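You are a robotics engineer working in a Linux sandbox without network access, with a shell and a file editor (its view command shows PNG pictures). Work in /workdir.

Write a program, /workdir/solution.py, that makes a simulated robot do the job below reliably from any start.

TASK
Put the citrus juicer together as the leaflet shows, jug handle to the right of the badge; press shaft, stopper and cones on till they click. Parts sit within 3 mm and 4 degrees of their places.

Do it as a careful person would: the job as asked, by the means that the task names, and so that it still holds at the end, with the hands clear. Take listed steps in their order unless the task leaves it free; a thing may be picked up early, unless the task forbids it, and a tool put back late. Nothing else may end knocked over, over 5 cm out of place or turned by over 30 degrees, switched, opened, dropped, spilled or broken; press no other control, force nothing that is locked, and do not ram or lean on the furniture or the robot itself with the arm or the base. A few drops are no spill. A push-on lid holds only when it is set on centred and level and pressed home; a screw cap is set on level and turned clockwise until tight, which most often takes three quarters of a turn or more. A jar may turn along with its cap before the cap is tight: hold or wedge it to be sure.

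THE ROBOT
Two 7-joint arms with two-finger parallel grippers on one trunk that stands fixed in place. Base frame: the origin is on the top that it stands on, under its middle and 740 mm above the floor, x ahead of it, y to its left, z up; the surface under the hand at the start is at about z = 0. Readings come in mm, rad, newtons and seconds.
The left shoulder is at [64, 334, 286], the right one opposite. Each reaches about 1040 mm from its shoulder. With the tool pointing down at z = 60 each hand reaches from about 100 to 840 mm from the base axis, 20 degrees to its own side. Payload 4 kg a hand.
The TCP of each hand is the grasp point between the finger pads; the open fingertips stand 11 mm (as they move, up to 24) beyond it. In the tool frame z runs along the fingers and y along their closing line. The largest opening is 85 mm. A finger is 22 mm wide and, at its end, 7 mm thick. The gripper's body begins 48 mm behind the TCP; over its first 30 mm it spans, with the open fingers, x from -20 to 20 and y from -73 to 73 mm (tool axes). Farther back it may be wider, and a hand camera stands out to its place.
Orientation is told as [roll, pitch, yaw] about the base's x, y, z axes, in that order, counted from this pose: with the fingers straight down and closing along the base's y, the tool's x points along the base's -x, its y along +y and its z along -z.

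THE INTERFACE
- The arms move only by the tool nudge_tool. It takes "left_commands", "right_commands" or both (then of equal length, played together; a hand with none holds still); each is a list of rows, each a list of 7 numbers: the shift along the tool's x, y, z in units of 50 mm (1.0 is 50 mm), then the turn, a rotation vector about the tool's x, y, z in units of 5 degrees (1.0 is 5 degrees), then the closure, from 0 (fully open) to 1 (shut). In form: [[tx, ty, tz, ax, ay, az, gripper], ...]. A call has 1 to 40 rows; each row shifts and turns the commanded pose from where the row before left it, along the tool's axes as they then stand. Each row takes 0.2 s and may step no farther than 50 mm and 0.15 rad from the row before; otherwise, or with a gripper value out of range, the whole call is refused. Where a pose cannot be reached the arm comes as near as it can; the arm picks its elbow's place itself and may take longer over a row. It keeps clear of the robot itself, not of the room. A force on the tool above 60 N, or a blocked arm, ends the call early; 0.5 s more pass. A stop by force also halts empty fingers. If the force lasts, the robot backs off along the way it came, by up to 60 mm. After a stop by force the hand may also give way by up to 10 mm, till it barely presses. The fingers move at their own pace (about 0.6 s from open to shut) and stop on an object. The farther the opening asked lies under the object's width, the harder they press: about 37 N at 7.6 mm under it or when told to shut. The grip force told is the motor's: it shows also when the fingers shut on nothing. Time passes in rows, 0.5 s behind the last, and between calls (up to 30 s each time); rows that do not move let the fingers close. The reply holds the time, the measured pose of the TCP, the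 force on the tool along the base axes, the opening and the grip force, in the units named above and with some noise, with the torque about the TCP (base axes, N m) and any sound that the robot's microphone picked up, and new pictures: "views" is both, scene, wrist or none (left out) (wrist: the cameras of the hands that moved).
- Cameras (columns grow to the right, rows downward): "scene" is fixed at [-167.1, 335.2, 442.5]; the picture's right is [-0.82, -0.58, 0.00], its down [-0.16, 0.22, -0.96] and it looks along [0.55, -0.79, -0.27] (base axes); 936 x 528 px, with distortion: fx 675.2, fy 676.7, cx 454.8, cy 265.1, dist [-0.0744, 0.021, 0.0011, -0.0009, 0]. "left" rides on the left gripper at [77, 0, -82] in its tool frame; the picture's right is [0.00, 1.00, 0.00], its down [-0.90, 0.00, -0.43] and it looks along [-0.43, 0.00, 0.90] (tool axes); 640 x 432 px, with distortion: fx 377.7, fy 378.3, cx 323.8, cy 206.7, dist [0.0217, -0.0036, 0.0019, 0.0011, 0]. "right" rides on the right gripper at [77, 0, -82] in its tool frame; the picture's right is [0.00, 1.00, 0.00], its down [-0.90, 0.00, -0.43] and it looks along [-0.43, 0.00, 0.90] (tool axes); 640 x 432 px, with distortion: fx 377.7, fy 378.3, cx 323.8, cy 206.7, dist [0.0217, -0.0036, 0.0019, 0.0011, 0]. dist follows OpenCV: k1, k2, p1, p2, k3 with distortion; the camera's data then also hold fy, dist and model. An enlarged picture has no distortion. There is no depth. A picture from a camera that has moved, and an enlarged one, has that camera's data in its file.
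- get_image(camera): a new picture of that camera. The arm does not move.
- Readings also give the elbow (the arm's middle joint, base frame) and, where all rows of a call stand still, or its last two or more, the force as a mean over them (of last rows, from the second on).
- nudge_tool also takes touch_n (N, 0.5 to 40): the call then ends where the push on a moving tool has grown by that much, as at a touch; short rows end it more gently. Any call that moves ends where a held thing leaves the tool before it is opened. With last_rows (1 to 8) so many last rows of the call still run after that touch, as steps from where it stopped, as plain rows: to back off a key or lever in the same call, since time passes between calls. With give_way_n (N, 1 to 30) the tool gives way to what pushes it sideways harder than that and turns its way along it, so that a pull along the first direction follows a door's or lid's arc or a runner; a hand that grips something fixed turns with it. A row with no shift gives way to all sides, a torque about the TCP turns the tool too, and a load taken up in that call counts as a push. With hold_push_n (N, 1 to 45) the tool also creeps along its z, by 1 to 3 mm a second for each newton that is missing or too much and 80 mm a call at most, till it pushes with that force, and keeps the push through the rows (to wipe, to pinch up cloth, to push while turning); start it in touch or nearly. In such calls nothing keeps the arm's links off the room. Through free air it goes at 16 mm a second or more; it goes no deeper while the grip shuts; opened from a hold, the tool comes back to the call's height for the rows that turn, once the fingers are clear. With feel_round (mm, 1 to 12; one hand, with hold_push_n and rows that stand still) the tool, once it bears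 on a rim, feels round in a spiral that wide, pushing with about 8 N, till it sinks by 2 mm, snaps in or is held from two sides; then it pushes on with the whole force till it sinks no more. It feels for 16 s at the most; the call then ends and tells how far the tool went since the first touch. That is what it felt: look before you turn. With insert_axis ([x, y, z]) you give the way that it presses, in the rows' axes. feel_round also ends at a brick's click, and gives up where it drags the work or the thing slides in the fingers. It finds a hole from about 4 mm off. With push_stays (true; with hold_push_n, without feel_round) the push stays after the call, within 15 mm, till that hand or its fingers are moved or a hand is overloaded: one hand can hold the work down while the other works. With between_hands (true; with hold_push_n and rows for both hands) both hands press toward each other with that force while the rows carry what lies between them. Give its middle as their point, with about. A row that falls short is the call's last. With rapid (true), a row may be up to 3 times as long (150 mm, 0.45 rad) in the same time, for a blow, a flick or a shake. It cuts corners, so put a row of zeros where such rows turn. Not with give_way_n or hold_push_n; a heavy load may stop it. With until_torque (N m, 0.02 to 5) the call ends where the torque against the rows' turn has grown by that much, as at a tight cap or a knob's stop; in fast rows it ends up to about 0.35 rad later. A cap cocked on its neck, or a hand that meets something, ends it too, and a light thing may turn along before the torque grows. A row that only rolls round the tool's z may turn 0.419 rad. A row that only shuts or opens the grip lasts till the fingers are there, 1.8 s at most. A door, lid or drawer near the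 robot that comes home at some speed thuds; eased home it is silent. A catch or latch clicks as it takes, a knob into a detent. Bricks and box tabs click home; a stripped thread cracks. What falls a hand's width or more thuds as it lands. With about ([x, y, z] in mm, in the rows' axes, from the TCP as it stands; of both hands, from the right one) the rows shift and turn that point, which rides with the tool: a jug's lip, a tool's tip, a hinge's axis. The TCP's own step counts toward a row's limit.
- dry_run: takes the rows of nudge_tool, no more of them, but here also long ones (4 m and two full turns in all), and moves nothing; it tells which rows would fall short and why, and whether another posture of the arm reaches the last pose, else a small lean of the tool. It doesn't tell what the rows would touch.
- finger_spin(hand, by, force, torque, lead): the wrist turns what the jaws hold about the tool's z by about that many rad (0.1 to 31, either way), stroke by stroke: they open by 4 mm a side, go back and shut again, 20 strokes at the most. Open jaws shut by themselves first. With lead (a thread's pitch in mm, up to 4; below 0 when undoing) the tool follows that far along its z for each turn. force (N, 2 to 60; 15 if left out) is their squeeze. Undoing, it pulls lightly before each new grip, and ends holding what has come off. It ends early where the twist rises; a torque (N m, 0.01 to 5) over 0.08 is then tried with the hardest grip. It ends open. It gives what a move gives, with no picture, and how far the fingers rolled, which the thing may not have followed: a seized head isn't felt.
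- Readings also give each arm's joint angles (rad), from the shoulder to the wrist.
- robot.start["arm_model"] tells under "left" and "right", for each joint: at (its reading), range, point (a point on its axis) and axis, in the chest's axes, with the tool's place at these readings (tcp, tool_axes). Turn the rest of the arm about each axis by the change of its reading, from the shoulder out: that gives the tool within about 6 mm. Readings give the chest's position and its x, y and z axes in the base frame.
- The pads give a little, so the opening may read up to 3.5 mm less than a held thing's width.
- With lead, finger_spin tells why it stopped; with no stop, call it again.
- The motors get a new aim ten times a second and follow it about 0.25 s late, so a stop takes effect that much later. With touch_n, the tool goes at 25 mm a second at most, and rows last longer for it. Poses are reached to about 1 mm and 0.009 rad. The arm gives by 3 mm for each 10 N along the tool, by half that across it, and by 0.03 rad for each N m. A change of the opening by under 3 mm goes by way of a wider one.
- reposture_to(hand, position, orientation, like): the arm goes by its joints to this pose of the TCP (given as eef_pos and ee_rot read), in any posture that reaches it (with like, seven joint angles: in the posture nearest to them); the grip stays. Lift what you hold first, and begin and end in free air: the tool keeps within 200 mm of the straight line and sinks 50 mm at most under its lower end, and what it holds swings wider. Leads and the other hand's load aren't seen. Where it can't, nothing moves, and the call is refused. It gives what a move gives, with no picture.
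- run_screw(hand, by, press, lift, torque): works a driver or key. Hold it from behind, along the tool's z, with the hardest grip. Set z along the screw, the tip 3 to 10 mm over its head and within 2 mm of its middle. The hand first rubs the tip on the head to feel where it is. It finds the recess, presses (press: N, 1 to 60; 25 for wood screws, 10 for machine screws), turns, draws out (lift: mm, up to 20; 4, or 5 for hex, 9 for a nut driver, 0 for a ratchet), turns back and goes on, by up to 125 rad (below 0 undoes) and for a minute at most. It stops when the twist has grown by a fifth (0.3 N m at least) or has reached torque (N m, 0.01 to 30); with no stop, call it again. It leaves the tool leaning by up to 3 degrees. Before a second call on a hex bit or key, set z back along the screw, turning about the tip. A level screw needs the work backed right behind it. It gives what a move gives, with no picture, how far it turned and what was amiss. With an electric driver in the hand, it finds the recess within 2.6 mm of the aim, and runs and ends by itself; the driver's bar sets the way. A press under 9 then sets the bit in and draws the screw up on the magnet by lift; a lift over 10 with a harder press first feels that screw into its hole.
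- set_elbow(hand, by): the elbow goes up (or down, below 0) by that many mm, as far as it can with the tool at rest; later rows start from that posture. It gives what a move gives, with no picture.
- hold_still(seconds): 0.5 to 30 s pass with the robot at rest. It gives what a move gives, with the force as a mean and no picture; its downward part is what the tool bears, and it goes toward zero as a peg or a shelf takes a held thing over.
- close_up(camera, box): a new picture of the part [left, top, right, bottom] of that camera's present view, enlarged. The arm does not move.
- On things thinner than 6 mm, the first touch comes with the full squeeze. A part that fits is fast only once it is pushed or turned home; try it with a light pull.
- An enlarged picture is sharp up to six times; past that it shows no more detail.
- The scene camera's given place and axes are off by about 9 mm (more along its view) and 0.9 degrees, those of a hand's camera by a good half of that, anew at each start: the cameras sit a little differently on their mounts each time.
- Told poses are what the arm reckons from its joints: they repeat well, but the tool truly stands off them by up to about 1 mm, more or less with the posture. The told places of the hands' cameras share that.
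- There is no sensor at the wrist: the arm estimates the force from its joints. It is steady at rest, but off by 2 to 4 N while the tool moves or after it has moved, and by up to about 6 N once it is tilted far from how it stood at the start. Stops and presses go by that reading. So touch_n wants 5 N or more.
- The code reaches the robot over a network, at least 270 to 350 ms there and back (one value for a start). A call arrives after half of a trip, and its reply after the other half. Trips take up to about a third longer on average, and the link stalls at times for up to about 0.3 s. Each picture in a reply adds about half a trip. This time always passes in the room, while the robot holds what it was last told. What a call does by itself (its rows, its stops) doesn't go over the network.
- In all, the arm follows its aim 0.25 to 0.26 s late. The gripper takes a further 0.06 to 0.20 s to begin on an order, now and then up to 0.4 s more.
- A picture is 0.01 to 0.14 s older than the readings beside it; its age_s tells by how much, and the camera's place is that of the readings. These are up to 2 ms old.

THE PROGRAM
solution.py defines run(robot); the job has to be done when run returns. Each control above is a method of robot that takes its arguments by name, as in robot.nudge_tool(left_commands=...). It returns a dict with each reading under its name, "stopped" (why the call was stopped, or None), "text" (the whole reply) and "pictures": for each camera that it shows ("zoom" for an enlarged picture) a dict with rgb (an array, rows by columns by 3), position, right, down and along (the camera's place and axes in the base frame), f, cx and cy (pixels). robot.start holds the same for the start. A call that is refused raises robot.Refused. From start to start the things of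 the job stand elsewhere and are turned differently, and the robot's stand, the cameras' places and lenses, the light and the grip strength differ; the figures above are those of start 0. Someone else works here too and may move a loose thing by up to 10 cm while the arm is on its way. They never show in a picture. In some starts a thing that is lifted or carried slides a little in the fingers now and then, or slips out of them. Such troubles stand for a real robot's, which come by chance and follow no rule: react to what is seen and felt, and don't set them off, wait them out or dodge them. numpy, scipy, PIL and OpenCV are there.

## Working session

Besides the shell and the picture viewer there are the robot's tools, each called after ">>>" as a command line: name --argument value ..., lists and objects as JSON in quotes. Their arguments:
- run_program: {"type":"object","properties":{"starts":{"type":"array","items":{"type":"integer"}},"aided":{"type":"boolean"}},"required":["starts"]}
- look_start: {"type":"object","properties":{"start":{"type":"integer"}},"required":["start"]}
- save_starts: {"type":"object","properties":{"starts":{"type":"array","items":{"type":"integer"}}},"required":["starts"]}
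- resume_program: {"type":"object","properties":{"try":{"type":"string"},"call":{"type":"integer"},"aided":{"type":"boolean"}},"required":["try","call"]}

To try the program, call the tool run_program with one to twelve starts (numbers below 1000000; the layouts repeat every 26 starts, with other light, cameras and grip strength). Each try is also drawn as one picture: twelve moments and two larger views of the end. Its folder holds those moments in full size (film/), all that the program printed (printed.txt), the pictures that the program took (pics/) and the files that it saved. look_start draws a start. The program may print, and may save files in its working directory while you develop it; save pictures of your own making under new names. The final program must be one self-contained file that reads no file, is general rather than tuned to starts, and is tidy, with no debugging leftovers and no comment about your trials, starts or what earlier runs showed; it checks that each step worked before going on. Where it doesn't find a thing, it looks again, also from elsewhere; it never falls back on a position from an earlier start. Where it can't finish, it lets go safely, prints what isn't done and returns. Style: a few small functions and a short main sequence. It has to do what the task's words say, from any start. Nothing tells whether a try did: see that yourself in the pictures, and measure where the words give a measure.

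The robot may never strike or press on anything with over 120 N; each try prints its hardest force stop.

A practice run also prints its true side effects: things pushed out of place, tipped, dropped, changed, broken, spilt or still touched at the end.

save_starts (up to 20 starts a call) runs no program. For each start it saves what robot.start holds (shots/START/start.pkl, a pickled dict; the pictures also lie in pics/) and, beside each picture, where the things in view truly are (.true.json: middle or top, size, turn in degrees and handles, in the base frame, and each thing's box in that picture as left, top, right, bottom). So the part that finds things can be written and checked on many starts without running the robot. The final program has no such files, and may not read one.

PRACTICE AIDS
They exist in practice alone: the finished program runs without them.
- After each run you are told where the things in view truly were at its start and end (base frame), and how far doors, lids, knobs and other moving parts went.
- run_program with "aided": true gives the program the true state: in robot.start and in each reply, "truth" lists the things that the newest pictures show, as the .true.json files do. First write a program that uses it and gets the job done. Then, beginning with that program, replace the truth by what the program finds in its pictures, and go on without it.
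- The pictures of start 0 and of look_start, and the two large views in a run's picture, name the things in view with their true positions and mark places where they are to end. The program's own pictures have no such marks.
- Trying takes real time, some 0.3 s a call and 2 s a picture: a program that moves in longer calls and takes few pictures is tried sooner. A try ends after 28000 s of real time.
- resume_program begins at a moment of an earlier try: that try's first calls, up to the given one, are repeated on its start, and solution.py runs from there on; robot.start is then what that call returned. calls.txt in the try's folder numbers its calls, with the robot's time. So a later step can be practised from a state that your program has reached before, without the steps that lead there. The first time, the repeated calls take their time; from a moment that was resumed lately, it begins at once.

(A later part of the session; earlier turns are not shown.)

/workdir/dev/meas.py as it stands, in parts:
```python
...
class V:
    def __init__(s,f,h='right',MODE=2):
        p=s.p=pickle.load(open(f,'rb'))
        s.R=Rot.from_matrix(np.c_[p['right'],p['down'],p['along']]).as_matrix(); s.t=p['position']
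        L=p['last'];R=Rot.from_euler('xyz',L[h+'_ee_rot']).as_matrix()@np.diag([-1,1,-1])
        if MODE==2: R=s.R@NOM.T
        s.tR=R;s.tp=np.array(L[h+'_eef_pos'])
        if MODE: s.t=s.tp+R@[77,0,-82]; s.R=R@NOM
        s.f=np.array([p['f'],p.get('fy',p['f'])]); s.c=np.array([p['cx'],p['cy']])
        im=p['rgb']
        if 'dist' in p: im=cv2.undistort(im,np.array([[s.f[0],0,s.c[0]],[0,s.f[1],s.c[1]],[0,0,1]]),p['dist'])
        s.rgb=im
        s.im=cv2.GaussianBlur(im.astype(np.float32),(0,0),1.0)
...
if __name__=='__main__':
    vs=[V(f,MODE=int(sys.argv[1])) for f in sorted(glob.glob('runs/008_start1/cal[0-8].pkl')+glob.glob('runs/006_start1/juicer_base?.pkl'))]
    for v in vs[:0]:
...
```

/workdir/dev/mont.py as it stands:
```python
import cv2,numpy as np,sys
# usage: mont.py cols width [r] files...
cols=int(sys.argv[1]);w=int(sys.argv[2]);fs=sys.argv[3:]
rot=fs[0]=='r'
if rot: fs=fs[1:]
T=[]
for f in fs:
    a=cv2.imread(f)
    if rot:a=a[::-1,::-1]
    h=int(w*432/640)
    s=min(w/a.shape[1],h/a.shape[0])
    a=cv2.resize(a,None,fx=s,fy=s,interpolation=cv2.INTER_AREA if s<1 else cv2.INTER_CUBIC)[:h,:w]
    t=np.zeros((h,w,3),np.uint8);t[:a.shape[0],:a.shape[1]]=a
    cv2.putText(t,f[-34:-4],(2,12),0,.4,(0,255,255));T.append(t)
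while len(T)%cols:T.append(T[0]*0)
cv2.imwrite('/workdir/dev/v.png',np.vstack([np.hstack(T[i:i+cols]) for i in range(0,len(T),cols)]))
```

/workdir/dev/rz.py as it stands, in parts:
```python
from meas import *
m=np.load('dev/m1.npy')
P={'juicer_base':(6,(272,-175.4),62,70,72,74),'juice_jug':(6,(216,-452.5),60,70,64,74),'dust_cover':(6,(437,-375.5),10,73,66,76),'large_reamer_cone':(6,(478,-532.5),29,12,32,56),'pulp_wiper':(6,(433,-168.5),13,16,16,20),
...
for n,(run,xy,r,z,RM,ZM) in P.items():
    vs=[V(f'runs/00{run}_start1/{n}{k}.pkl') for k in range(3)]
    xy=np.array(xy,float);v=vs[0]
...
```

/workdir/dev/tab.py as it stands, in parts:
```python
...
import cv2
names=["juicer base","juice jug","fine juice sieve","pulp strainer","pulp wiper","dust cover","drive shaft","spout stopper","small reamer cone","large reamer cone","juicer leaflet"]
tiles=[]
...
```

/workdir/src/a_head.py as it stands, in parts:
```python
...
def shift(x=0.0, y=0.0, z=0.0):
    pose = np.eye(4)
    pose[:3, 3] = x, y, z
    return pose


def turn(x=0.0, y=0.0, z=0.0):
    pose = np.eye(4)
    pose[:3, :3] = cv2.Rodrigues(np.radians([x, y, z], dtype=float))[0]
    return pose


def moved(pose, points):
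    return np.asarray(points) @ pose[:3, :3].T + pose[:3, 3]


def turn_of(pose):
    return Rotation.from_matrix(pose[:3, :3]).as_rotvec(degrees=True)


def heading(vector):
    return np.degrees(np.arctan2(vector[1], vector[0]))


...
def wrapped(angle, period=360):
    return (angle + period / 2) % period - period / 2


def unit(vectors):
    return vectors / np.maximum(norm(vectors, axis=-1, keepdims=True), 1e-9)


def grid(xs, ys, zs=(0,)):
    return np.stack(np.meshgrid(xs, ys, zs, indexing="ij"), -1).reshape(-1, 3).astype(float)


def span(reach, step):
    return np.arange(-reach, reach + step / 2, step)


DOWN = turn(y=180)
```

View /workdir/dev/v.png

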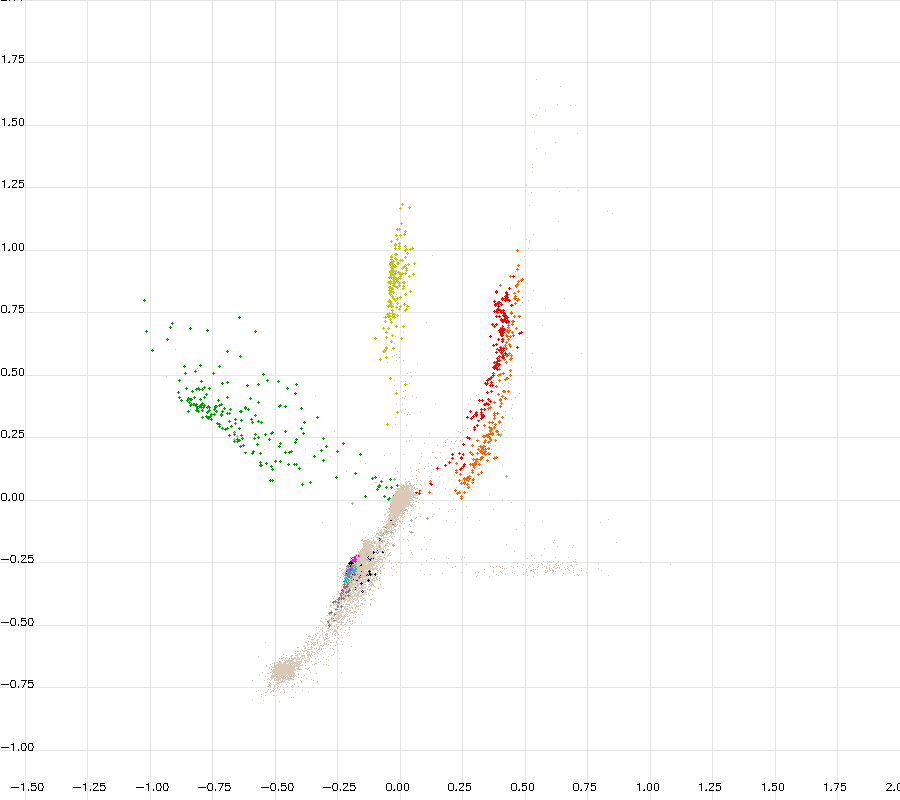

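```bash
cd /workdir; cat > src/b_shapes.py <<'E'
# ---------------------------------------------------------------- the parts

class Turned:
    """A solid of revolution of one colour. Its (radius, height) profile runs anticlockwise."""
    CELL = 0.25

    def __init__(self, colour, profile, place=shift(), blunt=()):
        self.colour, self.profile, self.place, self.blunt = colour, np.array(profile, float), place, blunt
        self.radius, self.top = self.profile.max(0)
        self.section = np.zeros((int(self.top / self.CELL) + 3, int(self.radius / self.CELL) + 3), np.uint8)
        cv2.fillPoly(self.section, [np.int32(np.round(self.profile / self.CELL + (0, 1)))], 1)
        self.section = cv2.erode(self.section, np.ones((3, 3)))
        self.sides = list(zip(self.profile, np.roll(self.profile, -1, 0)))

    def holds(self, points):
        x, y, z = np.moveaxis(moved(inv(self.place), points) / self.CELL, -1, 0)
        rows, columns = self.section.shape
        return self.section[np.clip(z + 1.5, 0, rows - 1).astype(int),
                            np.clip(np.hypot(x, y) + 0.5, 0, columns - 1).astype(int)] > 0

    def filling(self, count):
        """Points spread through the solid."""
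        cells = np.argwhere(self.section)
        z, r = cells[np.linspace(0, len(cells) - 1, count).astype(int)].T * self.CELL
        angle = 2.4 * np.arange(count)
        return moved(self.place, np.c_[r * np.cos(angle), r * np.sin(angle), z])

    def lines(self, eye):
        """Its sharp rings, and its outline as seen from the eye."""
        eye = moved(inv(self.place), eye)
        for (r, z), (r2, z2) in self.sides:
            if r and z not in self.blunt:
                angle = np.linspace(0, 2 * np.pi, int(np.clip(3 * r, 24, 80)))
                yield moved(self.place, np.c_[r * np.cos(angle), r * np.sin(angle), 0 * angle + z])
            facing = (r + (r2 - r) / (z2 - z) * (eye[2] - z)) / (norm(eye[:2]) + 1e-9) if z2 > z else 1
            for side in (-1, 1) if abs(facing) < 0.9 else ():
                angle = np.arctan2(eye[1], eye[0]) + side * np.arccos(facing)
                ends = np.outer([r, r2], [np.cos(angle), np.sin(angle), 0]) + np.outer([z, z2], [0, 0, 1])
                yield moved(self.place, np.linspace(*ends, 2 + int((z2 - z) / 2)))


class Shape:
    """Turned solids, and coloured patches (grids of points) that show how the part is turned."""

    def __init__(self, *solids, patches=()):
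        self.solids, self.patches = solids, patches
        self.radius, self.top = solids[0].radius, max(s.top + s.place[2, 3] for s in solids if s.place[2, 2] > 0.5)
        self.colours = [(s.colour, s.filling(40)) for s in solids] + [(c, p.reshape(-1, 3)) for c, p in patches]

    def hides(self, points, eye):
        rays = points[:, None] + unit(eye - points)[:, None] * np.arange(1, 140, 1.5)[:, None]
        return np.any([solid.holds(rays).any(1) for solid in self.solids], 0)

    def edges(self, eye):
        """Points on the edges that the eye sees, and the edges' directions."""
        lines = [line for solid in self.solids for line in solid.lines(eye)]
        lines += [line for _, p in self.patches for line in (p[0], p[-1], p[:, 0], p[:, -1])]
        points = np.vstack([(line[1:] + line[:-1]) / 2 for line in lines])
        ways = unit(np.vstack([np.diff(line, axis=0) for line in lines]))
        seen = ~self.hides(points, eye)
        return points[seen], ways[seen]


@dataclass(eq=False)
class Part:
    name: str
    shape: Shape
    seat: tuple = (0, 0, 0)     # where its foot belongs, in the frame of the juicer's base
    entry: float = 0            # how far above its seat it is free of the juicer
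    width: float = 0            # between the fingers
    tips: float = 0             # height of the fingertips over its foot
    rim: float = 0              # radius of the wall by which a wide part is held
    clicks: bool = False
    period: float = 0           # turn after which it looks the same; 0 for a round part


def badge():
    angle, z = np.meshgrid(np.radians(span(26, 3.25)), np.linspace(18, 46, 15))
    r = 69.9 - 0.115 * z
    return np.dstack([r * np.sin(angle), -r * np.cos(angle), z])


def blade(side):
    return grid(side * np.linspace(14, 45, 16), span(1.9, 1.9), [12]).reshape(16, 3, 3)


SPOUT = -77
BASE = Part("juicer base", Shape(
    Turned("grey", [(0, 0), (67, 0), (69, 4), (62, 64), (61.9, 70), (57.8, 70), (56.6, 68), (56.6, 62), (19, 62),
                    (19, 70), (15.6, 70), (14.7, 68.5), (14.7, 62), (0, 62)], blunt=(0, 64, 68, 68.5, 62)),
    patches=[("orange", badge())]), period=360)
SHAFT = Part("drive shaft", Shape(
    Turned("grey", [(0, 0), (12.5, 0), (14, 1.5), (14, 11.4), (6, 12), (6, 101.8), (4.1, 104), (0, 104)],
           blunt=(0, 12))),
    (0, 0, 62), entry=8, width=12, tips=74, clicks=True)
JUG = Part("juice jug", Shape(
    Turned("grey", [(6.8, 12), (50.5, 12), (50.5, 0), (55.5, 0), (55.5, 11), (60, 11.5), (60, 70), (57, 70),
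                    (57, 15), (10.6, 15), (10.6, 60), (6.8, 60)], blunt=(11, 15)),
    Turned("grey", [(0, 46), (11, 46), (11, 70), (7.2, 70), (7.2, 62), (0, 62)], shift(SPOUT), blunt=(62,)),
    Turned("orange", [(0, 66), (6, 66), (6, 86), (0, 86)], shift(z=59) @ turn(y=90), blunt=(66, 86))),
    (0, 0, 62), entry=104, width=3, tips=48, rim=58.5, period=360)
STOPPER = Part("spout stopper", Shape(
    Turned("orange", [(0, 0), (6.3, 0), (6.3, 7), (11, 7.5), (11, 20.3), (9.6, 22), (0, 22)], blunt=(7,))),
    (SPOUT, 0, 125), entry=7, width=22, tips=9.5, clicks=True)
SIEVE = Part("fine juice sieve", Shape(
    Turned("grey", [(11.6, 0), (55.5, 0), (55.5, 12.9), (62.8, 13), (62.8, 26.7), (60, 27), (60, 15.4), (53, 15.5),
                    (53, 2.4), (11.6, 2.5)], blunt=(12.9, 15.4, 2.4))),
    (0, 0, 119), entry=47, width=3, tips=17, rim=61.4)
STRAINER = Part("pulp strainer", Shape(
    Turned("orange", [(7.6, 0), (51.5, 0), (51.5, 6.9), (58.8, 7), (58.8, 33.8), (55.8, 33.8), (55.8, 9.9),
                      (48.8, 10), (48.8, 2.4), (7.6, 2.5)], blunt=(6.9, 9.9, 2.4))),
    (0, 0, 127), entry=39, width=3, tips=21.5, rim=57.3)
WIPER = Part("pulp wiper", Shape(
    Turned("green", [(6.6, 0), (13, 0), (13, 16), (6.6, 16)]), patches=[("green", blade(-1)), ("green", blade(1))]),
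    (0, 0, 130), entry=36, width=26, tips=3, period=180)
SMALL_CONE = Part("small reamer cone", Shape(
    Turned("yellow", [(0, 0), (26, 0), (26, 2.6), (21, 3), (21, 13), (17, 24), (10.5, 34), (3.5, 39.5), (0, 40)],
           blunt=(3, 24, 34, 39.5))),
    (0, 0, 146), entry=20, width=42, tips=4.5, clicks=True)
LARGE_CONE = Part("large reamer cone", Shape(
    Turned("grey", [(0, 0), (29, 0), (29, 13), (26.5, 26), (20, 39), (6, 52), (0, 53)], blunt=(26, 39, 52))),
    (0, 0, 149), entry=37, width=58, tips=2, clicks=True)
COVER = Part("dust cover", Shape(
    Turned("grey", [(0, 0), (62.8, 0), (62.8, 8.5), (58, 9), (54.5, 35), (36, 55), (0, 55)], blunt=(9, 35, 55)),
    Turned("orange", [(0, 55), (13, 55), (13, 71.3), (11.2, 73), (0, 73)])),
    (0, 0, 155), entry=47, width=26, tips=57.5)
STEPS = [SHAFT, JUG, STOPPER, SIEVE, STRAINER, WIPER, SMALL_CONE, LARGE_CONE, COVER]


E
cat > src/c_vision.py <<'E'
# ---------------------------------------------------------------- seeing

# Log ratios red/green and green/blue, less those of the table top.
TINTS = [("wood", 0, 0), ("grey", -0.16, -0.22), ("grey", -0.27, -0.45), ("blue", -0.47, -0.68),
         ("orange", 0.3, 0.12), ("orange", 0.42, 0.65), ("yellow", -0.02, 0.8), ("green", -0.55, 0.25),
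         ("red", 0.5, -0.27)]
MOUNT = shift(77, 0, -82) @ turn(y=-25.49) @ turn(z=90)


def fingertips(opening):
    """How far the fingertips stand beyond the TCP."""
    return np.sqrt(57 ** 2 - (opening / 2 - 5.5) ** 2) - 32.8


class View:
    """A picture of a hand camera, with the pose of the tool when it was taken."""

    def __init__(self, picture, arm):
        self.arm, self.tool, self.opening = arm, arm.pose, arm.opening
        self.focal = np.array([picture["f"], picture.get("fy", picture["f"])])
        self.centre = np.array([picture["cx"], picture["cy"]])
        rgb = np.ascontiguousarray(picture["rgb"])
        if "dist" in picture:
            matrix = np.vstack([np.c_[np.diag(self.focal), self.centre], [0, 0, 1]])
            rgb = cv2.undistort(rgb, matrix, np.array(picture["dist"], float))
        self.size = np.array(rgb.shape[1::-1])
        self.rgb = cv2.GaussianBlur(rgb.astype(np.float32), (0, 0), 0.9)

    @property
    def camera(self):
        return self.tool @ self.arm.mount

    @property
    def eye(self):
        return self.camera[:3, 3]

    def project(self, points):
        local = moved(inv(self.camera), points)
        return local[..., :2] / np.maximum(local[..., 2:], 1) * self.focal + self.centre

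    def scale(self, point):
        """Pixels to the mm."""
        return self.focal[0] / max(moved(inv(self.camera), point)[2], 50)

    def across(self, points, ways):
        """The pixels of edge points, and the edges' normals there."""
        pixels = self.project(points)
        return pixels, unit(self.project(points + 0.1 * ways) - pixels)[..., ::-1] * (1, -1)

    @staticmethod
    def read(image, pixels):
        flat = np.float32(pixels).reshape(-1, 2)
        block = np.resize(flat, (len(flat) // 1024 + 1, 1024, 2))
        values = cv2.remap(image, block, None, cv2.INTER_LINEAR).reshape(-1, *image.shape[2:])
        return values[:len(flat)].reshape(pixels.shape[:-1] + image.shape[2:])

    @cached_property
    def free(self):
        """1 where no finger is in the picture."""
        mask = np.pad(np.ones(self.size[::-1] - 8, np.float32), 4)
        inner, tip = self.opening / 2, fingertips(self.opening)
        for side, (x, y, front, back) in product((-1, 1), ((12, 9, 1.5, -42), (13, 14, -8, -50), (20, 45, -36, -70))):
            corners = grid((-x, x), (side * (inner - 1), side * (inner + y)), (tip + front, tip + back))
            cv2.fillConvexPoly(mask, cv2.convexHull(np.int32(self.project(corners))), 0)
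        return mask

    @cached_property
    def masks(self):
        """For each colour, 1 where the picture shows it."""
        tint = -np.diff(np.log(self.rgb + 6), axis=2)
        wood = tint[(np.abs(tint - (0.21, 0.3)) < (0.11, 0.16)).all(2)]
        tint -= np.median(wood, 0) if len(wood) > 10000 else (0.21, 0.3)
        nearest = np.argmin([((tint - t[1:]) ** 2).sum(2) for t in TINTS], 0)
        names = np.array([t[0] for t in TINTS])
        return {name: (names == name)[nearest] * self.free for name in names}

    def grain(self, blur):
        """The direction of the edges, as a doubled angle whose length is 1 on a clear edge."""
        image = np.log(self.rgb + 15)
        x, y = (cv2.Sobel(image, -1, *d, scale=1 / 8) for d in ((1, 0), (0, 1)))
        tensor = np.dstack([(x * x - y * y).sum(2), (2 * x * y).sum(2), (x * x + y * y).sum(2)])
        tensor = cv2.GaussianBlur(tensor, (0, 0), blur)
        return tensor[..., :2] / (tensor[..., 2:] + 4e-4) * self.free[..., None]


def seen_edges(view, shape, pose, others=()):
    """The shape's edges that neither it nor one of the other (shape, pose) hides."""
    points, ways = shape.edges(moved(inv(pose), view.eye))
    for other, place in others:
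        seen = ~other.hides(moved(inv(place) @ pose, points), moved(inv(place), view.eye))
        points, ways = points[seen], ways[seen]
    return points, ways


def match_edges(view, shape, pose, reach, others=()):
    """Pairs model edge points with picture edges up to `reach` mm away; also gives the share that found one."""
    points, ways = seen_edges(view, shape, pose, others)
    pixels, normals = view.across(moved(pose, points), ways @ pose[:3, :3].T)
    before_fingers = (moved(inv(view.tool) @ pose, points) * (1, 0, -1) > (13, -1, -35)).all(1)
    inside = ((pixels > 6) & (pixels < view.size - 6)).all(1)
    keep = inside & (before_fingers | (view.read(view.free, pixels) > 0.9))
    points, pixels, normals = points[keep], pixels[keep], normals[keep]
    width = max(reach * view.scale(moved(pose, (0, 0, shape.top / 2))), 1.8)
    steps = np.linspace(-width, width, 41)
    line = pixels[:, None] + steps[:, None] * normals[:, None]
    ahead = normals[:, None, ::-1] * (1.5, -1.5)
    rise = norm(sum(view.read(view.rgb, line + k * ahead + normals[:, None])
                    - view.read(view.rgb, line + k * ahead - normals[:, None]) for k in (-1, 0, 1)), axis=2) / 3
    peaks = (rise[:, 1:-1] >= rise[:, :-2]) & (rise[:, 1:-1] >= rise[:, 2:]) & (rise[:, 1:-1] > 3)
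    best = (peaks * rise[:, 1:-1] * np.exp(-(steps[1:-1] / width) ** 2)).argmax(1) + 1
    found = peaks.any(1)
    return points[found], (pixels + steps[best, None] * normals)[found], normals[found], found.sum() / max(len(found), 25)


def misfit(view, pose, points, pixels, normals):
    return ((view.project(moved(pose, points)) - pixels) * normals).sum(1)


def nudged(change):
    return shift(*change[:3]) @ turn(*change[3:])


def fit(view, shape, pose, frame, spread, others=()):
    """Draws the shape onto the picture's edges. It may shift and turn in `frame` by about `spread`."""
    def placed(x):
        return frame @ nudged(x * spread) @ inv(frame) @ pose

    x, spread, support = np.zeros(6), np.array(spread, float), 0
    for reach in (2, 1.3, 0.9, 0.6, 0.6):
        *pairs, support = match_edges(view, shape, placed(x), reach, others)
        scale = max(0.4 * reach * view.scale(pose[:3, 3]), 0.6)
        x = least_squares(lambda x: np.r_[softened(misfit(view, placed(x), *pairs) / scale), 2 * x], x, max_nfev=8).x
    return placed(x), support


def softened(errors):
    return np.sign(errors) * np.sqrt(np.log1p(errors ** 2))


def colour_match(view, colours, pose, shifts):
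    """For each shift of the pose: the share of the right colour, and the share that is in view."""
    right, seen = [], []
    for colour, points in colours:
        pixels = view.project(moved(pose, points) + shifts[:, None])
        seen.append(view.read(view.free, pixels).mean(1))
        right.append(view.read(view.masks[colour], pixels).mean(1))
    return np.sum(right, 0) / (np.sum(seen, 0) + 1e-6), np.mean(seen, 0)


def edge_match(view, grain, shape, pose, shifts, others=()):
    """For each shift of the pose: how well the picture's edges run along the shape's, up to 1."""
    points, ways = seen_edges(view, shape, pose, others)
    pixels, normals = view.across(moved(pose, points[::2]) + shifts[:, None], ways[::2] @ pose[:3, :3].T)
    x, y = np.moveaxis(normals, -1, 0)
    agree = (view.read(grain, pixels) * np.stack([x * x - y * y, 2 * x * y], -1)).sum((1, 2))
    return agree / np.maximum(view.read(view.free, pixels).sum(1), 0.35 * len(points) + 1)


def trust(view, points):
    """Near views from straight above count the most."""
    rays = view.eye - points
    return unit(rays)[..., 2] ** 4 * (500 / norm(rays, axis=-1)) ** 2


def search(views, shape, spots):
    """The place among the spots where the views show the shape standing, and its score up to 1."""
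    colours = [c for c, solid in zip(shape.colours, shape.solids) if not solid.place[:3, 3].any()]
    right, seen = np.swapaxes([colour_match(view, colours, shift(), spots) for view in views], 0, 1)
    weights = np.array([trust(view, spots) for view in views]) * (seen > 0.6) * seen ** 4
    share = (right * weights).sum(0) / (weights.sum(0) + 1e-3)
    grains, shifts, best = {}, grid(span(12, 1.5), span(12, 1.5)), (None, 0)
    for _ in range(25):
        if not len(spots) or share.max() < 0.55:
            break
        i = share.argmax()
        score, chosen = 0, [k for k in np.argsort(-weights[:, i])[:4] if weights[k, i]]
        for k in chosen:
            if k not in grains:
                grains[k] = views[k].grain(max(0.6 * views[k].scale(spots[i]), 0.5))
            edges = edge_match(views[k], grains[k], shape, shift(*spots[i]), shifts)
            score += weights[k, i] * edges * colour_match(views[k], colours, shift(*spots[i]), shifts)[0]
        score /= weights[chosen, i].sum()
        if score.max() > best[1]:
            best = spots[i] + shifts[score.argmax()], score.max()
        share[np.abs(spots - spots[i]).max(1) < 16] = 0
    return best


def facing(views, shape, pose, others=()):
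    """The pose, turned about its axis to where the views show the badge, the handle or the blades."""
    marks = [(c, p) for c, p in shape.colours[1:] if c != "grey"]
    colour, points = marks[0][0], np.vstack([p for _, p in marks])[::3]
    angles = np.arange(0, 360, 3)
    ring = np.array([moved(turn(z=angle), points) for angle in angles])
    right = seen = 0
    for view in views:
        shown = ~shape.hides(ring.reshape(-1, 3), moved(inv(pose), view.eye)).reshape(ring.shape[:2]) \
            if shape.patches else 1
        pixels = view.project(moved(pose, ring))
        right += (view.read(view.masks[colour], pixels) * shown).mean(1)
        seen += (view.read(view.free, pixels) * shown).mean(1)
    score = right / np.maximum(seen, 0.7)
    weights = np.maximum(score - 0.8 * score.max(), 0) * (np.abs(wrapped(angles - angles[score.argmax()])) < 30) + 1e-9
    angle = angles[score.argmax()] + np.average(wrapped(angles - angles[score.argmax()]), weights=weights)
    return pose @ turn(z=angle), score.max()


def share_of(views, colour, points):
    """How many of the views that see each point show the colour there, and how many see it."""
    pixels = [view.project(points) for view in views]
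    return (sum(view.read(view.masks[colour], p) for view, p in zip(views, pixels)),
            sum(view.read(view.free, p) for view, p in zip(views, pixels)))


E
cat > dev/off.py <<'E'
import glob,pickle,time,sys,os
for _f in sorted(glob.glob('/workdir/src/[a-y]_*.py')): exec(compile(open(_f).read(),_f,'exec'))
np.set_printoptions(suppress=True,precision=2,linewidth=200)
class FA:
    def __init__(s): s.mount=MOUNT
def mkview(p,L,h,arm=None):
    a=arm or FA(); T=np.eye(4); T[:3,:3]=Rotation.from_euler('xyz',L[h+'_ee_rot']).as_matrix(); T=shift(*L[h+'_eef_pos'])@T@DOWN
    a.pose=T;a.opening=L[h+'_width']; return View(p,a)
def survey(f):
    out,T=pickle.load(open(f,'rb')); A={'left':FA(),'right':FA()}
    return [mkview(p,L,h,A[h]) for h,p,L in out],T
def draw(v,items,im=None,k=2,others=()):
    if im is None: im=cv2.resize(np.uint8(np.clip(v.rgb[...,::-1]*1.15,0,255)),None,fx=k,fy=k)
    for sh,pose in items:
        pts,_=seen_edges(v,sh,pose,others)
        for u in v.project(moved(pose,pts)): cv2.circle(im,tuple(np.int32((u*k+(k-1)/2)*16).tolist()),20,(255,0,255),-1,16,4)
    return im
E
cat > dev/t.py <<'E'
exec(open('dev/off.py').read())
m=np.load('dev/m1.npy');A=FA();A.mount=MOUNT@shift(*m[:3])@turn(*np.degrees(m[3:]/200))
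P={BASE:(6,(272.1,-175.3)),JUG:(6,(218,-458.2)),COVER:(6,(437,-375.5)),LARGE_CONE:(6,(479,-532.5)),WIPER:(6,(433,-168.9)),SMALL_CONE:(7,(422.5,-28.5)),SIEVE:(7,(249,21.5)),STOPPER:(7,(460,80.5)),STRAINER:(7,(455.7,196.5)),SHAFT:(7,(303,212.2))}
for part,(run,xy) in P.items():
    n=part.name.replace(' ','_');vs=[]
    for k in range(3):
        p=pickle.load(open(f'runs/00{run}_start1/{n}{k}.pkl','rb')); vs.append(mkview(p,p['last'],'right',A))
    pose=shift(*xy)
    if part.period: pose,s=facing(vs,part.shape,pose); print('facing',heading(pose[:,0]),s)
    F=[fit(v,part.shape,pose,pose,[5,5,0,0,0,5 if part.period else 0]) for v in vs]
    print(n,*['%s %.1f %.2f |'%(q[:2,3],heading(q[:,0]),s) for q,s in F])
    cv2.imwrite(f'/tmp/o_{n}.png',draw(vs[2],[(part.shape,F[0][0])]))
E
python3 dev/t.py; python3 dev/mont.py 3 660 r /tmp/o_{juicer_base,juice_jug,dust_cover,large_reamer_cone,pulp_wiper,small_reamer_cone,fine_juice_sieve,spout_stopper,pulp_strainer}.png
```

```text
facing -109.85514714199728 0.6282054
juicer_base [ 271.96 -175.41] -109.8 0.90 | [ 272.33 -176.  ] -110.3 0.86 | [ 272.34 -176.58] -110.2 0.83 |
facing 96.88991317036808 1.0
juice_jug [ 217.45 -457.32] 96.1 0.90 | [ 218.43 -458.98] 96.0 0.89 | [ 218.62 -458.98] 95.7 0.88 |
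dust_cover [ 438.33 -375.98] 0.0 0.67 | [ 436.67 -375.66] 0.0 0.60 | [ 436.98 -375.79] 0.0 0.57 |
large_reamer_cone [ 477.79 -531.81] 0.0 1.00 | [ 478.95 -532.99] 0.0 0.83 | [ 479.88 -533.84] 0.0 0.78 |
facing -83.63474711701883 0.8937581
pulp_wiper [ 432.77 -168.87] -83.4 0.97 | [ 432.7  -169.31] -85.7 0.86 | [ 433.67 -169.73] -82.9 0.85 |
small_reamer_cone [422.37 -28.57] 0.0 1.00 | [422.28 -28.67] 0.0 0.99 | [422.38 -29.79] 0.0 0.93 |
fine_juice_sieve [248.77  21.46] 0.0 1.00 | [249.67  20.76] 0.0 0.97 | [249.29  19.74] 0.0 0.95 |
spout_stopper [459.31  80.38] 0.0 1.00 | [460.12  79.73] 0.0 1.00 | [460.23  79.31] 0.0 1.00 |
pulp_strainer [455.72 196.67] 0.0 1.00 | [455.81 195.83] 0.0 0.98 | [455.86 195.8 ] 0.0 0.95 |
drive_shaft [302.95 212.13] 0.0 0.98 | [302.83 211.38] 0.0 0.94 | [305.59 210.95] 0.0 0.86 |
```

View /workdir/dev/v.png

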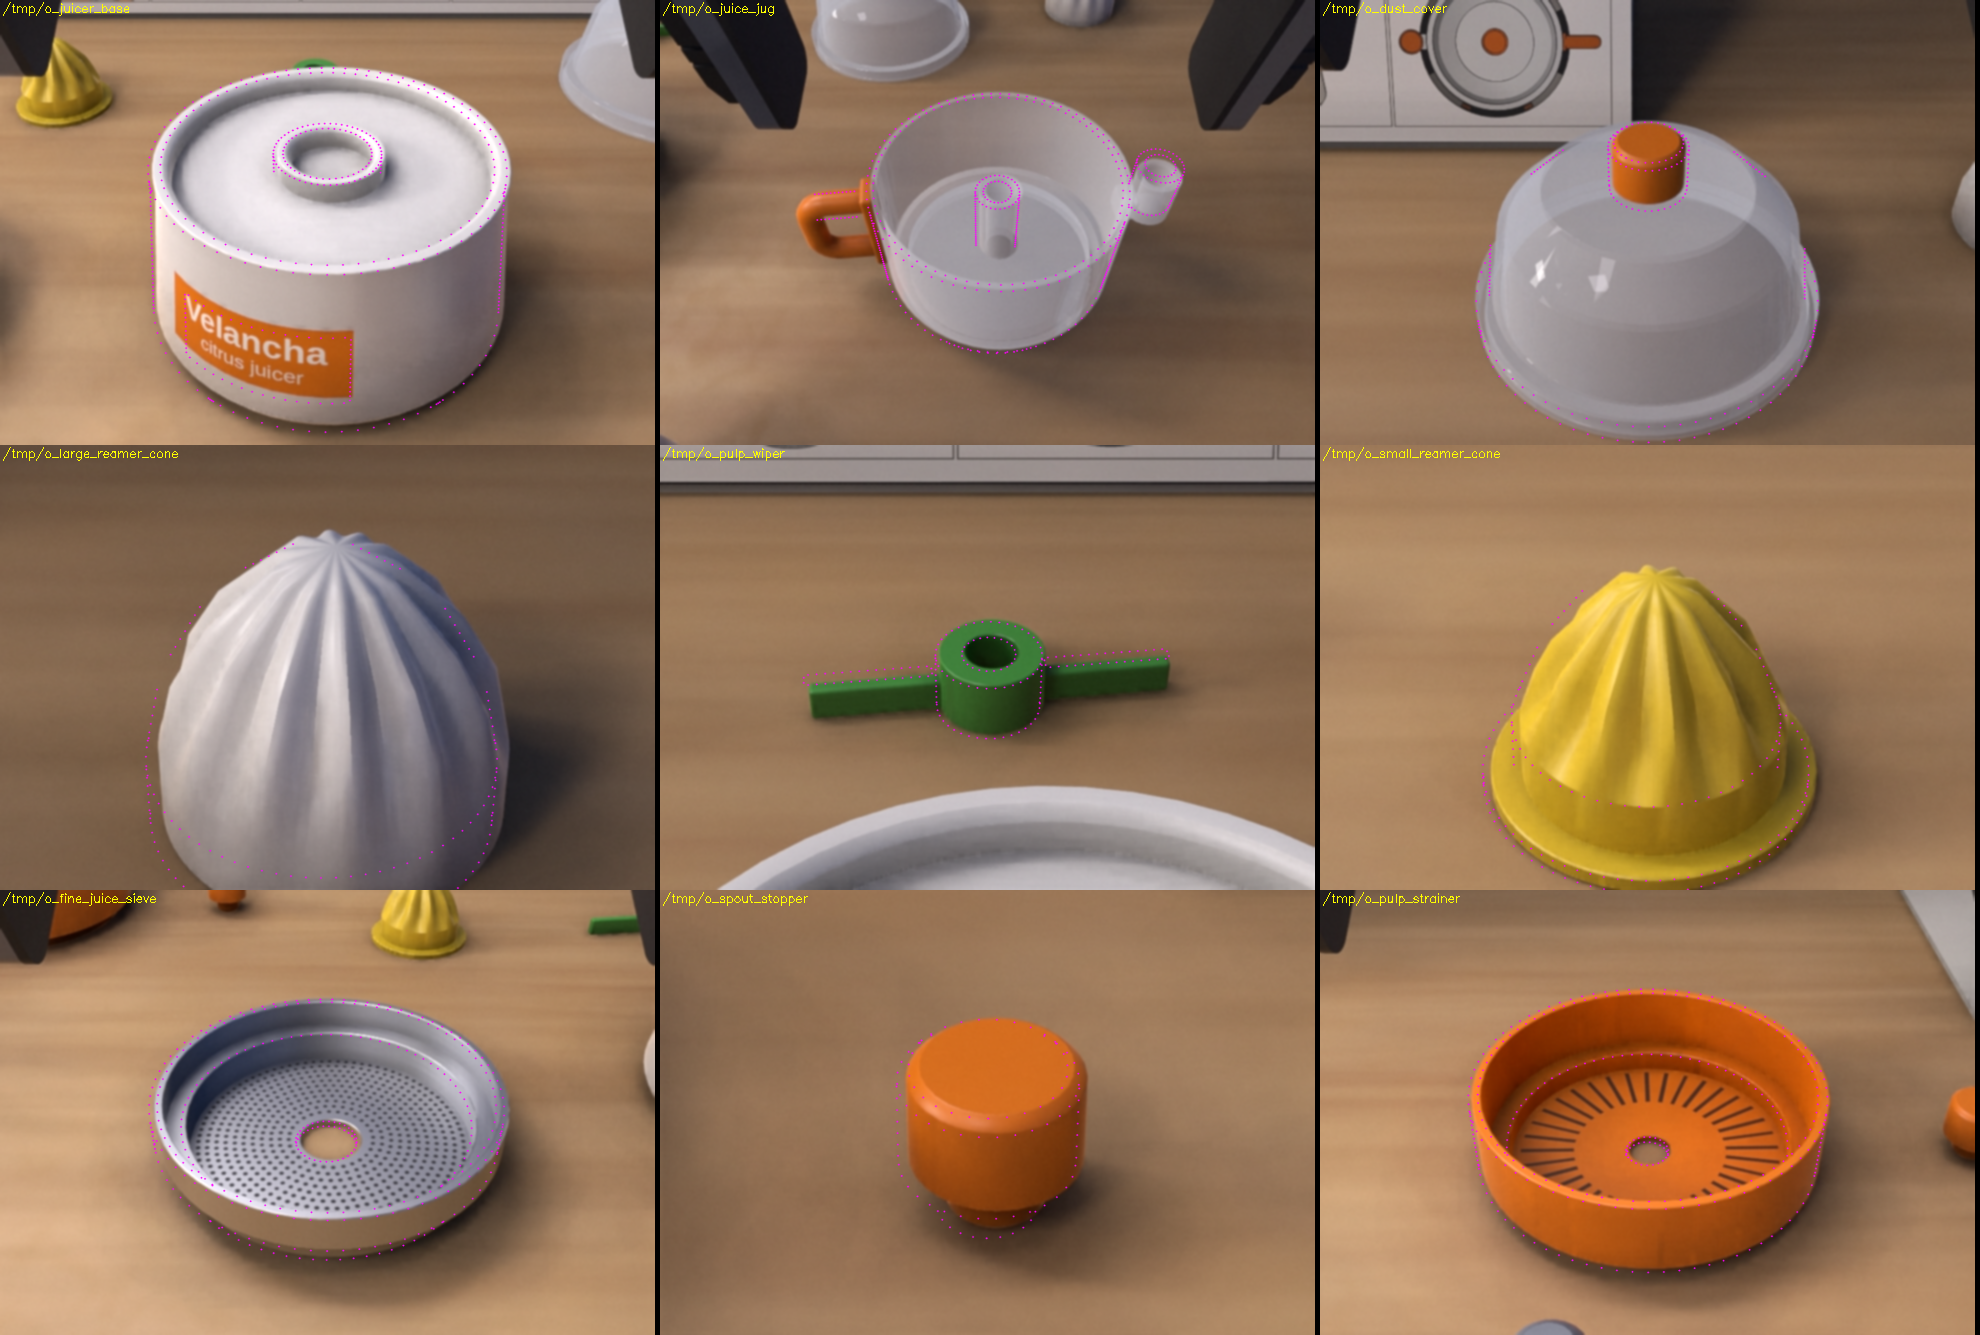

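```bash
cd /workdir; python3 - <<'E'
s=open('src/b_shapes.py').read()
for a,b in [("span(26, 3.25)), np.linspace(18, 46, 15)","span(31, 3.1)), np.linspace(17, 47, 15)"),("1.9), [12]","1.9), [9]"),("(0, 46), (11, 46), (11, 70), (7.2, 70), (7.2, 62), (0, 62)], shift(SPOUT), blunt=(62,)","(0, 40), (11, 40), (11, 65), (7.2, 65), (7.2, 57), (0, 57)], shift(SPOUT), blunt=(57,)"),("(0, 0), (6.3, 0), (6.3, 7)","(0, 0), (5, 0), (6.3, 1.5), (6.3, 7)"),("blunt=(7,)","blunt=(0, 7)"),("(13, 55), (13, 71.3), (11.2, 73)","(12.6, 55), (12.6, 71.5), (11, 73)"),("(54.5, 35), (36, 55), (0, 55)], blunt=(9, 35, 55)","(55, 36), (36, 55), (0, 55)], blunt=(9, 55)")]:
    assert a in s,a; s=s.replace(a,b)
open('src/b_shapes.py','w').write(s)
E
cat > dev/t.py <<'E'
exec(open('dev/off.py').read())
m=np.load('dev/m1.npy')
P={BASE:(6,(272.1,-175.9),-115),JUG:(6,(218,-458.2),96),LARGE_CONE:(6,(479,-532.9),0),WIPER:(6,(433,-169.2),-83),SMALL_CONE:(7,(422.5,-29),0),SIEVE:(7,(249,21),0),STOPPER:(7,(460,80),0),STRAINER:(7,(455.7,196),0)}
for mode in (0,1,2):
    A=FA();A.mount=M0=MOUNT@shift(*m[:3])@turn(*np.degrees(m[3:]/200))
    D=[]
    for i,(part,(run,xy,yaw)) in enumerate(P.items()):
        n=part.name.replace(' ','_')
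        for f in [f'runs/00{run}_start1/{n}{k}.pkl' for k in range(3)]+(sorted(glob.glob('runs/008_start1/cal[0-8].pkl'))+['runs/008_start1/sv_right0.pkl','runs/008_start1/sv_right70.pkl'] if i==0 else []):
            p=pickle.load(open(f,'rb')); v=mkview(p,p['last'],'right',A)
            C=np.eye(4);C[:3,:3]=Rotation.from_matrix(np.c_[p['right'],p['down'],p['along']]).as_matrix();C[:3,3]=p['position']
            t=C@inv(MOUNT)
            if mode==0 and i in(2,5): print(f[-20:],t[:3,3]-v.tool[:3,3],turn_of(t@inv(v.tool)))
            if mode==1: v.tool=shift(-.8,0,1.4)@t
            if mode==2: v.tool[:3,:3]=t[:3,:3]
            D.append((i,v,part,shift(*xy)@turn(z=yaw)))
    x=np.zeros(6+2*len(P))
    pl=lambda x,i,p:shift(*x[6+2*i:8+2*i])@p
    for reach in(2,1.5,1,1):
        E=[match_edges(v,pt.shape,pl(x,i,p),reach)[:3] for i,v,pt,p in D]
        def res(x):
            A.mount=M0@nudged(x[:6]); return np.concatenate([softened(misfit(v,pl(x,i,p),*e)/v.scale(p[:3,3])/reach*1.5) for (i,v,pt,p),e in zip(D,E)])
        x=least_squares(res,x).x
    res(x); print(mode,x[:6])
    R=np.array([(fit(v,pt.shape,pl(x,i,p),pl(x,i,p),[5,5,0,0,0,0])[0]-pl(x,i,p))[:2,3] for i,v,pt,p in D])
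    print(R.T.round(1),R.std(0))
E
python3 dev/t.py
```

```text
rge_reamer_cone0.pkl [ 0.49  0.36 -0.7 ] [-0.24 -0.39  0.07]
rge_reamer_cone1.pkl [ 1.08  0.19 -1.64] [0.17 0.06 0.08]
rge_reamer_cone2.pkl [ 1.11  0.22 -1.54] [0.11 0.12 0.14]
ine_juice_sieve0.pkl [ 0.73  0.07 -0.9 ] [ 0.04 -0.13  0.04]
ine_juice_sieve1.pkl [ 0.97  0.41 -1.76] [0.03 0.07 0.01]
ine_juice_sieve2.pkl [ 1.87  0.53 -1.41] [0.02 0.12 0.05]
0 [-0.17 -0.18  0.04 -0.02  0.03 -0.02]
[[-0.3  0.1 -0.  -0.2  0.1 -0.2 -0.3  0.3  0.4  0.   0.2 -0.2 -0.1 -0.1 -1.  -0.1  0.1 -0.6  0.6  1.5 -0.1 -0.3  0.6  0.  -0.1 -0.  -0.4  0.5  0.1 -0.6  0.2  0.1 -0.1  0.   0. ]
 [-0.  -0.6 -1.2  0.2  0.2 -0.1  0.5  0.   0.  -0.  -0.1  0.4  0.1  0.4  1.7 -0.  -0.1  1.3  0.1 -0.7  0.4 -0.1 -0.5  0.2  0.  -1.1  0.5 -0.2 -1.2  0.6 -0.  -0.4  0.6 -0.2 -0.2]] [0.41 0.58]
1 [-0.53 -0.42  0.01 -0.06  0.08 -0.15]
[[-0.5 -0.1 -0.2 -0.2  0.1  0.1 -0.2  0.1  0.6 -0.   0.2 -0.2 -0.2  0.3 -0.2 -0.   0.3 -0.   0.2  0.7 -0.2 -0.   0.4 -0.2  0.1  0.6 -0.2  0.1  0.5 -0.3  0.1  0.5 -0.1  0.1  0. ]
 [-0.2 -0.  -1.1  0.1  0.6 -0.1  0.3 -0.  -0.1 -0.  -0.1  0.1  0.4  0.7  0.  -0.  -0.   0.2  0.2 -0.6  0.2  0.  -0.4  0.2  0.1 -0.6  0.4 -0.1 -0.8  0.3  0.  -0.5  0.3  0.  -0.6]] [0.28 0.38]
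2 [-0.23 -0.17  0.02 -0.03  0.04 -0.04]
[[-0.1 -0.4 -0.5 -0.3  0.  -0.2 -0.2  0.5  0.4  0.1  0.2 -0.1 -0.2  0.1  0.1 -0.2  0.2  0.1 -0.2  0.4  0.1 -0.2  0.2 -0.   0.  -0.3 -0.1  0.2 -0.4  0.1  0.  -0.2  0.1 -0.1 -0.1]
 [-0.1 -0.4 -1.4  0.2  0.2  0.1  0.2 -0.3 -0.2 -0.  -0.2  0.3  0.3  0.6  0.4 -0.2 -0.1  0.1  0.3 -0.5  0.2  0.  -0.3  0.2  0.1 -0.8  0.5 -0.2 -1.2  0.5 -0.1 -0.4  0.3 -0.2 -0.1]] [0.23 0.43]
```

```bash
cd /workdir; python3 - <<'E'
s=open('src/c_vision.py').read()
s=s.replace("""        self.arm, self.tool, self.opening = arm, arm.pose, arm.opening
""","""        self.arm, self.tool, self.opening = arm, arm.pose.copy(), arm.opening
        axes = np.c_[picture["right"], picture["down"], picture["along"]]
        self.tool[:3, :3] = Rotation.from_matrix(axes).as_matrix() @ MOUNT[:3, :3].T
""").replace("self.project(corners)","self.project(moved(self.tool, corners))")
s+='''def find_leaflet(views, candidates):
    """The best (x, y, heading) for the middle of a leaflet's lower edge, as a pose, and its score up to 1."""
    sheet = grid([0], np.linspace(-202, 202, 7), (8, 60, 130, 200))
    beside = np.r_[grid([0], (-218, 218), (8, 35, 60, 130, 200)), grid((-10, -35), np.linspace(-202, 202, 9))]
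    points = np.r_[sheet, beside]
    points[:, 0] += LEAFLET_SLOPE * points[:, 2]
    signs = np.r_[np.ones(len(sheet)), -np.ones(len(beside))]
    for step in (20, 10, 5, 2.5, 0):
        turns = Rotation.from_euler("z", candidates[:, 2:], degrees=True).as_matrix()
        grey, seen = share_of(views, "grey", points @ turns.swapaxes(1, 2) + (candidates * (1, 1, 0))[:, None])
        scores = (signs * (2 * grey - seen) / (seen + 0.2)).mean(1)
        x, y, angle = best = candidates[scores > scores.max() - 0.005].mean(0) if step < 10 else candidates[scores.argmax()]
        candidates = best + step * grid(span(3, 1), span(3, 1), span(0.45, 0.15))
    return shift(x, y) @ turn(z=angle), scores.max()


'''
s=s.replace("MOUNT = shift","LEAFLET_SLOPE = 0.52\nMOUNT = shift")
open('src/c_vision.py','w').write(s)
E
cat > dev/t.py <<'E'
exec(open('dev/off.py').read())
for f in sorted(glob.glob('runs/009_*/survey.pkl')):
    vs,T=survey(f); t0=time.time()
    L,s=find_leaflet(vs,grid(np.arange(250,701,30),span(1100,40),span(60,10)))
    tr=min([t for n,t in T.items() if 'leaflet' in n],key=lambda t:norm(t['centre']-L[:3,3]))
    Lt=shift(*tr['centre'][:2])@turn(z=tr['yaw']+90)@shift(-96.5)
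    d=inv(Lt)@L
    if 'pasta' in tr['name']: Lt=Lt@shift(0,-830)
    pts=grid(np.arange(-900,400,10),np.arange(-900,900,10)); w,sn=share_of(vs,'wood',moved(Lt,pts)); W=pts[w>.6*sn+.3]
    print(f[9:16],tr['name'],'%.2f'%s,d[:2,3],'%.1f'%heading(d[:,0]),'%.1fs'%(time.time()-t0),np.sort(W[:,0])[[10,-10]],np.sort(W[:,1])[10],'shoulders',moved(inv(Lt),[[60,330,0],[60,-330,0]])[:,:2].round().tolist())
    spots=moved(Lt,grid(np.arange(-650,200,6),np.arange(-560,600,6))); o='';t0=time.time()
    for part in [BASE]+STEPS:
        p,s=search(vs,part.shape,spots)
        o+=f"{part.name.split()[-1]} {s:.2f} {norm(p[:2]-T[part.name]['centre'][:2]) if p is not None else -1:.0f} | "
    print('    ',o,'%.1fs'%(time.time()-t0))
E
python3 dev/t.py
```

```text
start0/ pasta press leaflet 0.60 [ -3.75 -21.25] 3.1 1.3s [-600.  320.] -560.0 shoulders [[-472.0, 990.0], [-472.0, 330.0]]
     base 0.10 590 | shaft 0.30 150 | jug 0.31 10 | stopper 0.51 12 | sieve 0.52 229 | strainer 0.49 10 | wiper 0.13 8 | cone 0.61 8 | cone 0.35 416 | cover 0.49 11 |  12.8s
start11 juicer leaflet 0.59 [ 11.5 117.5] -22.1 1.1s [-600.  190.] -530.0 shoulders [[-474.0, 505.0], [-474.0, -155.0]]
     base 0.79 3 | shaft 0.23 323 | jug 0.49 406 | stopper 0.74 1 | sieve 0.63 201 | strainer 0.60 6 | wiper 0.22 0 | cone 0.39 8 | cone 0.48 436 | cover 0.62 1 |  12.4s
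start14 juicer leaflet 0.61 [-9. 66.] -7.4 1.1s [-610.  190.] -590.0 shoulders [[-476.0, 761.0], [-476.0, 101.0]]
     base 0.60 1 | shaft 0.22 282 | jug 0.22 512 | stopper 0.24 143 | sieve 0.31 473 | strainer 0.57 9 | wiper 0.16 8 | cone 0.64 5 | cone 0.42 149 | cover 0.37 9 |  13.6s
start17 juicer leaflet 0.55 [-4.86  0.56] 0.3 1.1s [-600.  190.] -570.0 shoulders [[-381.0, 266.0], [-370.0, -394.0]]
     base 0.52 3 | shaft 0.18 246 | jug 0.39 204 | stopper 0.27 320 | sieve 0.61 200 | strainer 0.76 1 | wiper 0.12 13 | cone 0.68 1 | cone 0.43 437 | cover 0.31 11 |  13.3s
start2/ juicer leaflet 0.78 [2.1  2.12] 0.1 1.1s [-590.  200.] -550.0 shoulders [[-7.0, 501.0], [-473.0, 34.0]]
     base 0.71 3 | shaft 0.14 338 | jug 0.49 5 | stopper 0.33 635 | sieve 0.42 145 | strainer 0.72 4 | wiper 0.33 4 | cone 0.67 7 | cone 0.38 189 | cover 0.71 1 |  13.6s
start3/ juicer leaflet 0.71 [-2.5   1.25] 1.0 1.1s [-870.  200.] -550.0 shoulders [[-422.0, 240.0], [-422.0, -420.0]]
     base 0.68 6 | shaft 0.17 528 | jug 0.40 264 | stopper 0.70 2 | sieve 0.60 270 | strainer 0.77 2 | wiper 0.19 4 | cone 0.71 2 | cone 0.37 721 | cover 0.49 2 |  12.9s
start5/ pasta press leaflet 0.78 [-1.67  0.  ] -1.1 1.1s [-590.  330.] -540.0 shoulders [[-472.0, 1090.0], [-472.0, 430.0]]
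     base 0.10 411 | shaft 0.22 217 | jug 0.10 779 | stopper 0.34 369 | sieve 0.71 178 | strainer 0.75 7 | wiper 0.08 2 | cone 0.69 5 | cone 0.43 458 | cover 0.66 6 |  13.0s
start7/ juicer leaflet 0.66 [-5.15  2.65] 0.4 1.1s [-590.  180.] -530.0 shoulders [[33.0, 559.0], [-434.0, 92.0]]
     base 0.57 6 | shaft 0.16 322 | jug 0.40 191 | stopper 0.27 632 | sieve 0.67 146 | strainer 0.60 7 | wiper 0.08 8 | cone 0.54 14 | cone 0.30 437 | cover 0.40 3 |  13.4s
start8/ juicer leaflet 0.75 [1.45 2.09] -0.3 1.1s [-610.  200.] -640.0 shoulders [[-479.0, 590.0], [-467.0, -70.0]]
     base 0.87 2 | shaft 0.33 339 | jug 0.55 287 | stopper 0.80 2 | sieve 0.65 272 | strainer 0.81 4 | wiper 0.29 2 | cone 0.77 3 | cone 0.44 668 | cover 0.67 1 |  13.4s
start9/ juicer leaflet 0.81 [ 1.39 -3.89] 0.6 1.1s [-590.  190.] -600.0 shoulders [[-7.0, 450.0], [-474.0, -16.0]]
     base 0.70 4 | shaft 0.17 399 | jug 0.45 264 | stopper 0.36 249 | sieve 0.49 167 | strainer 0.79 2 | wiper 0.25 1 | cone 0.70 5 | cone 0.39 422 | cover 0.53 3 |  13.8s
```

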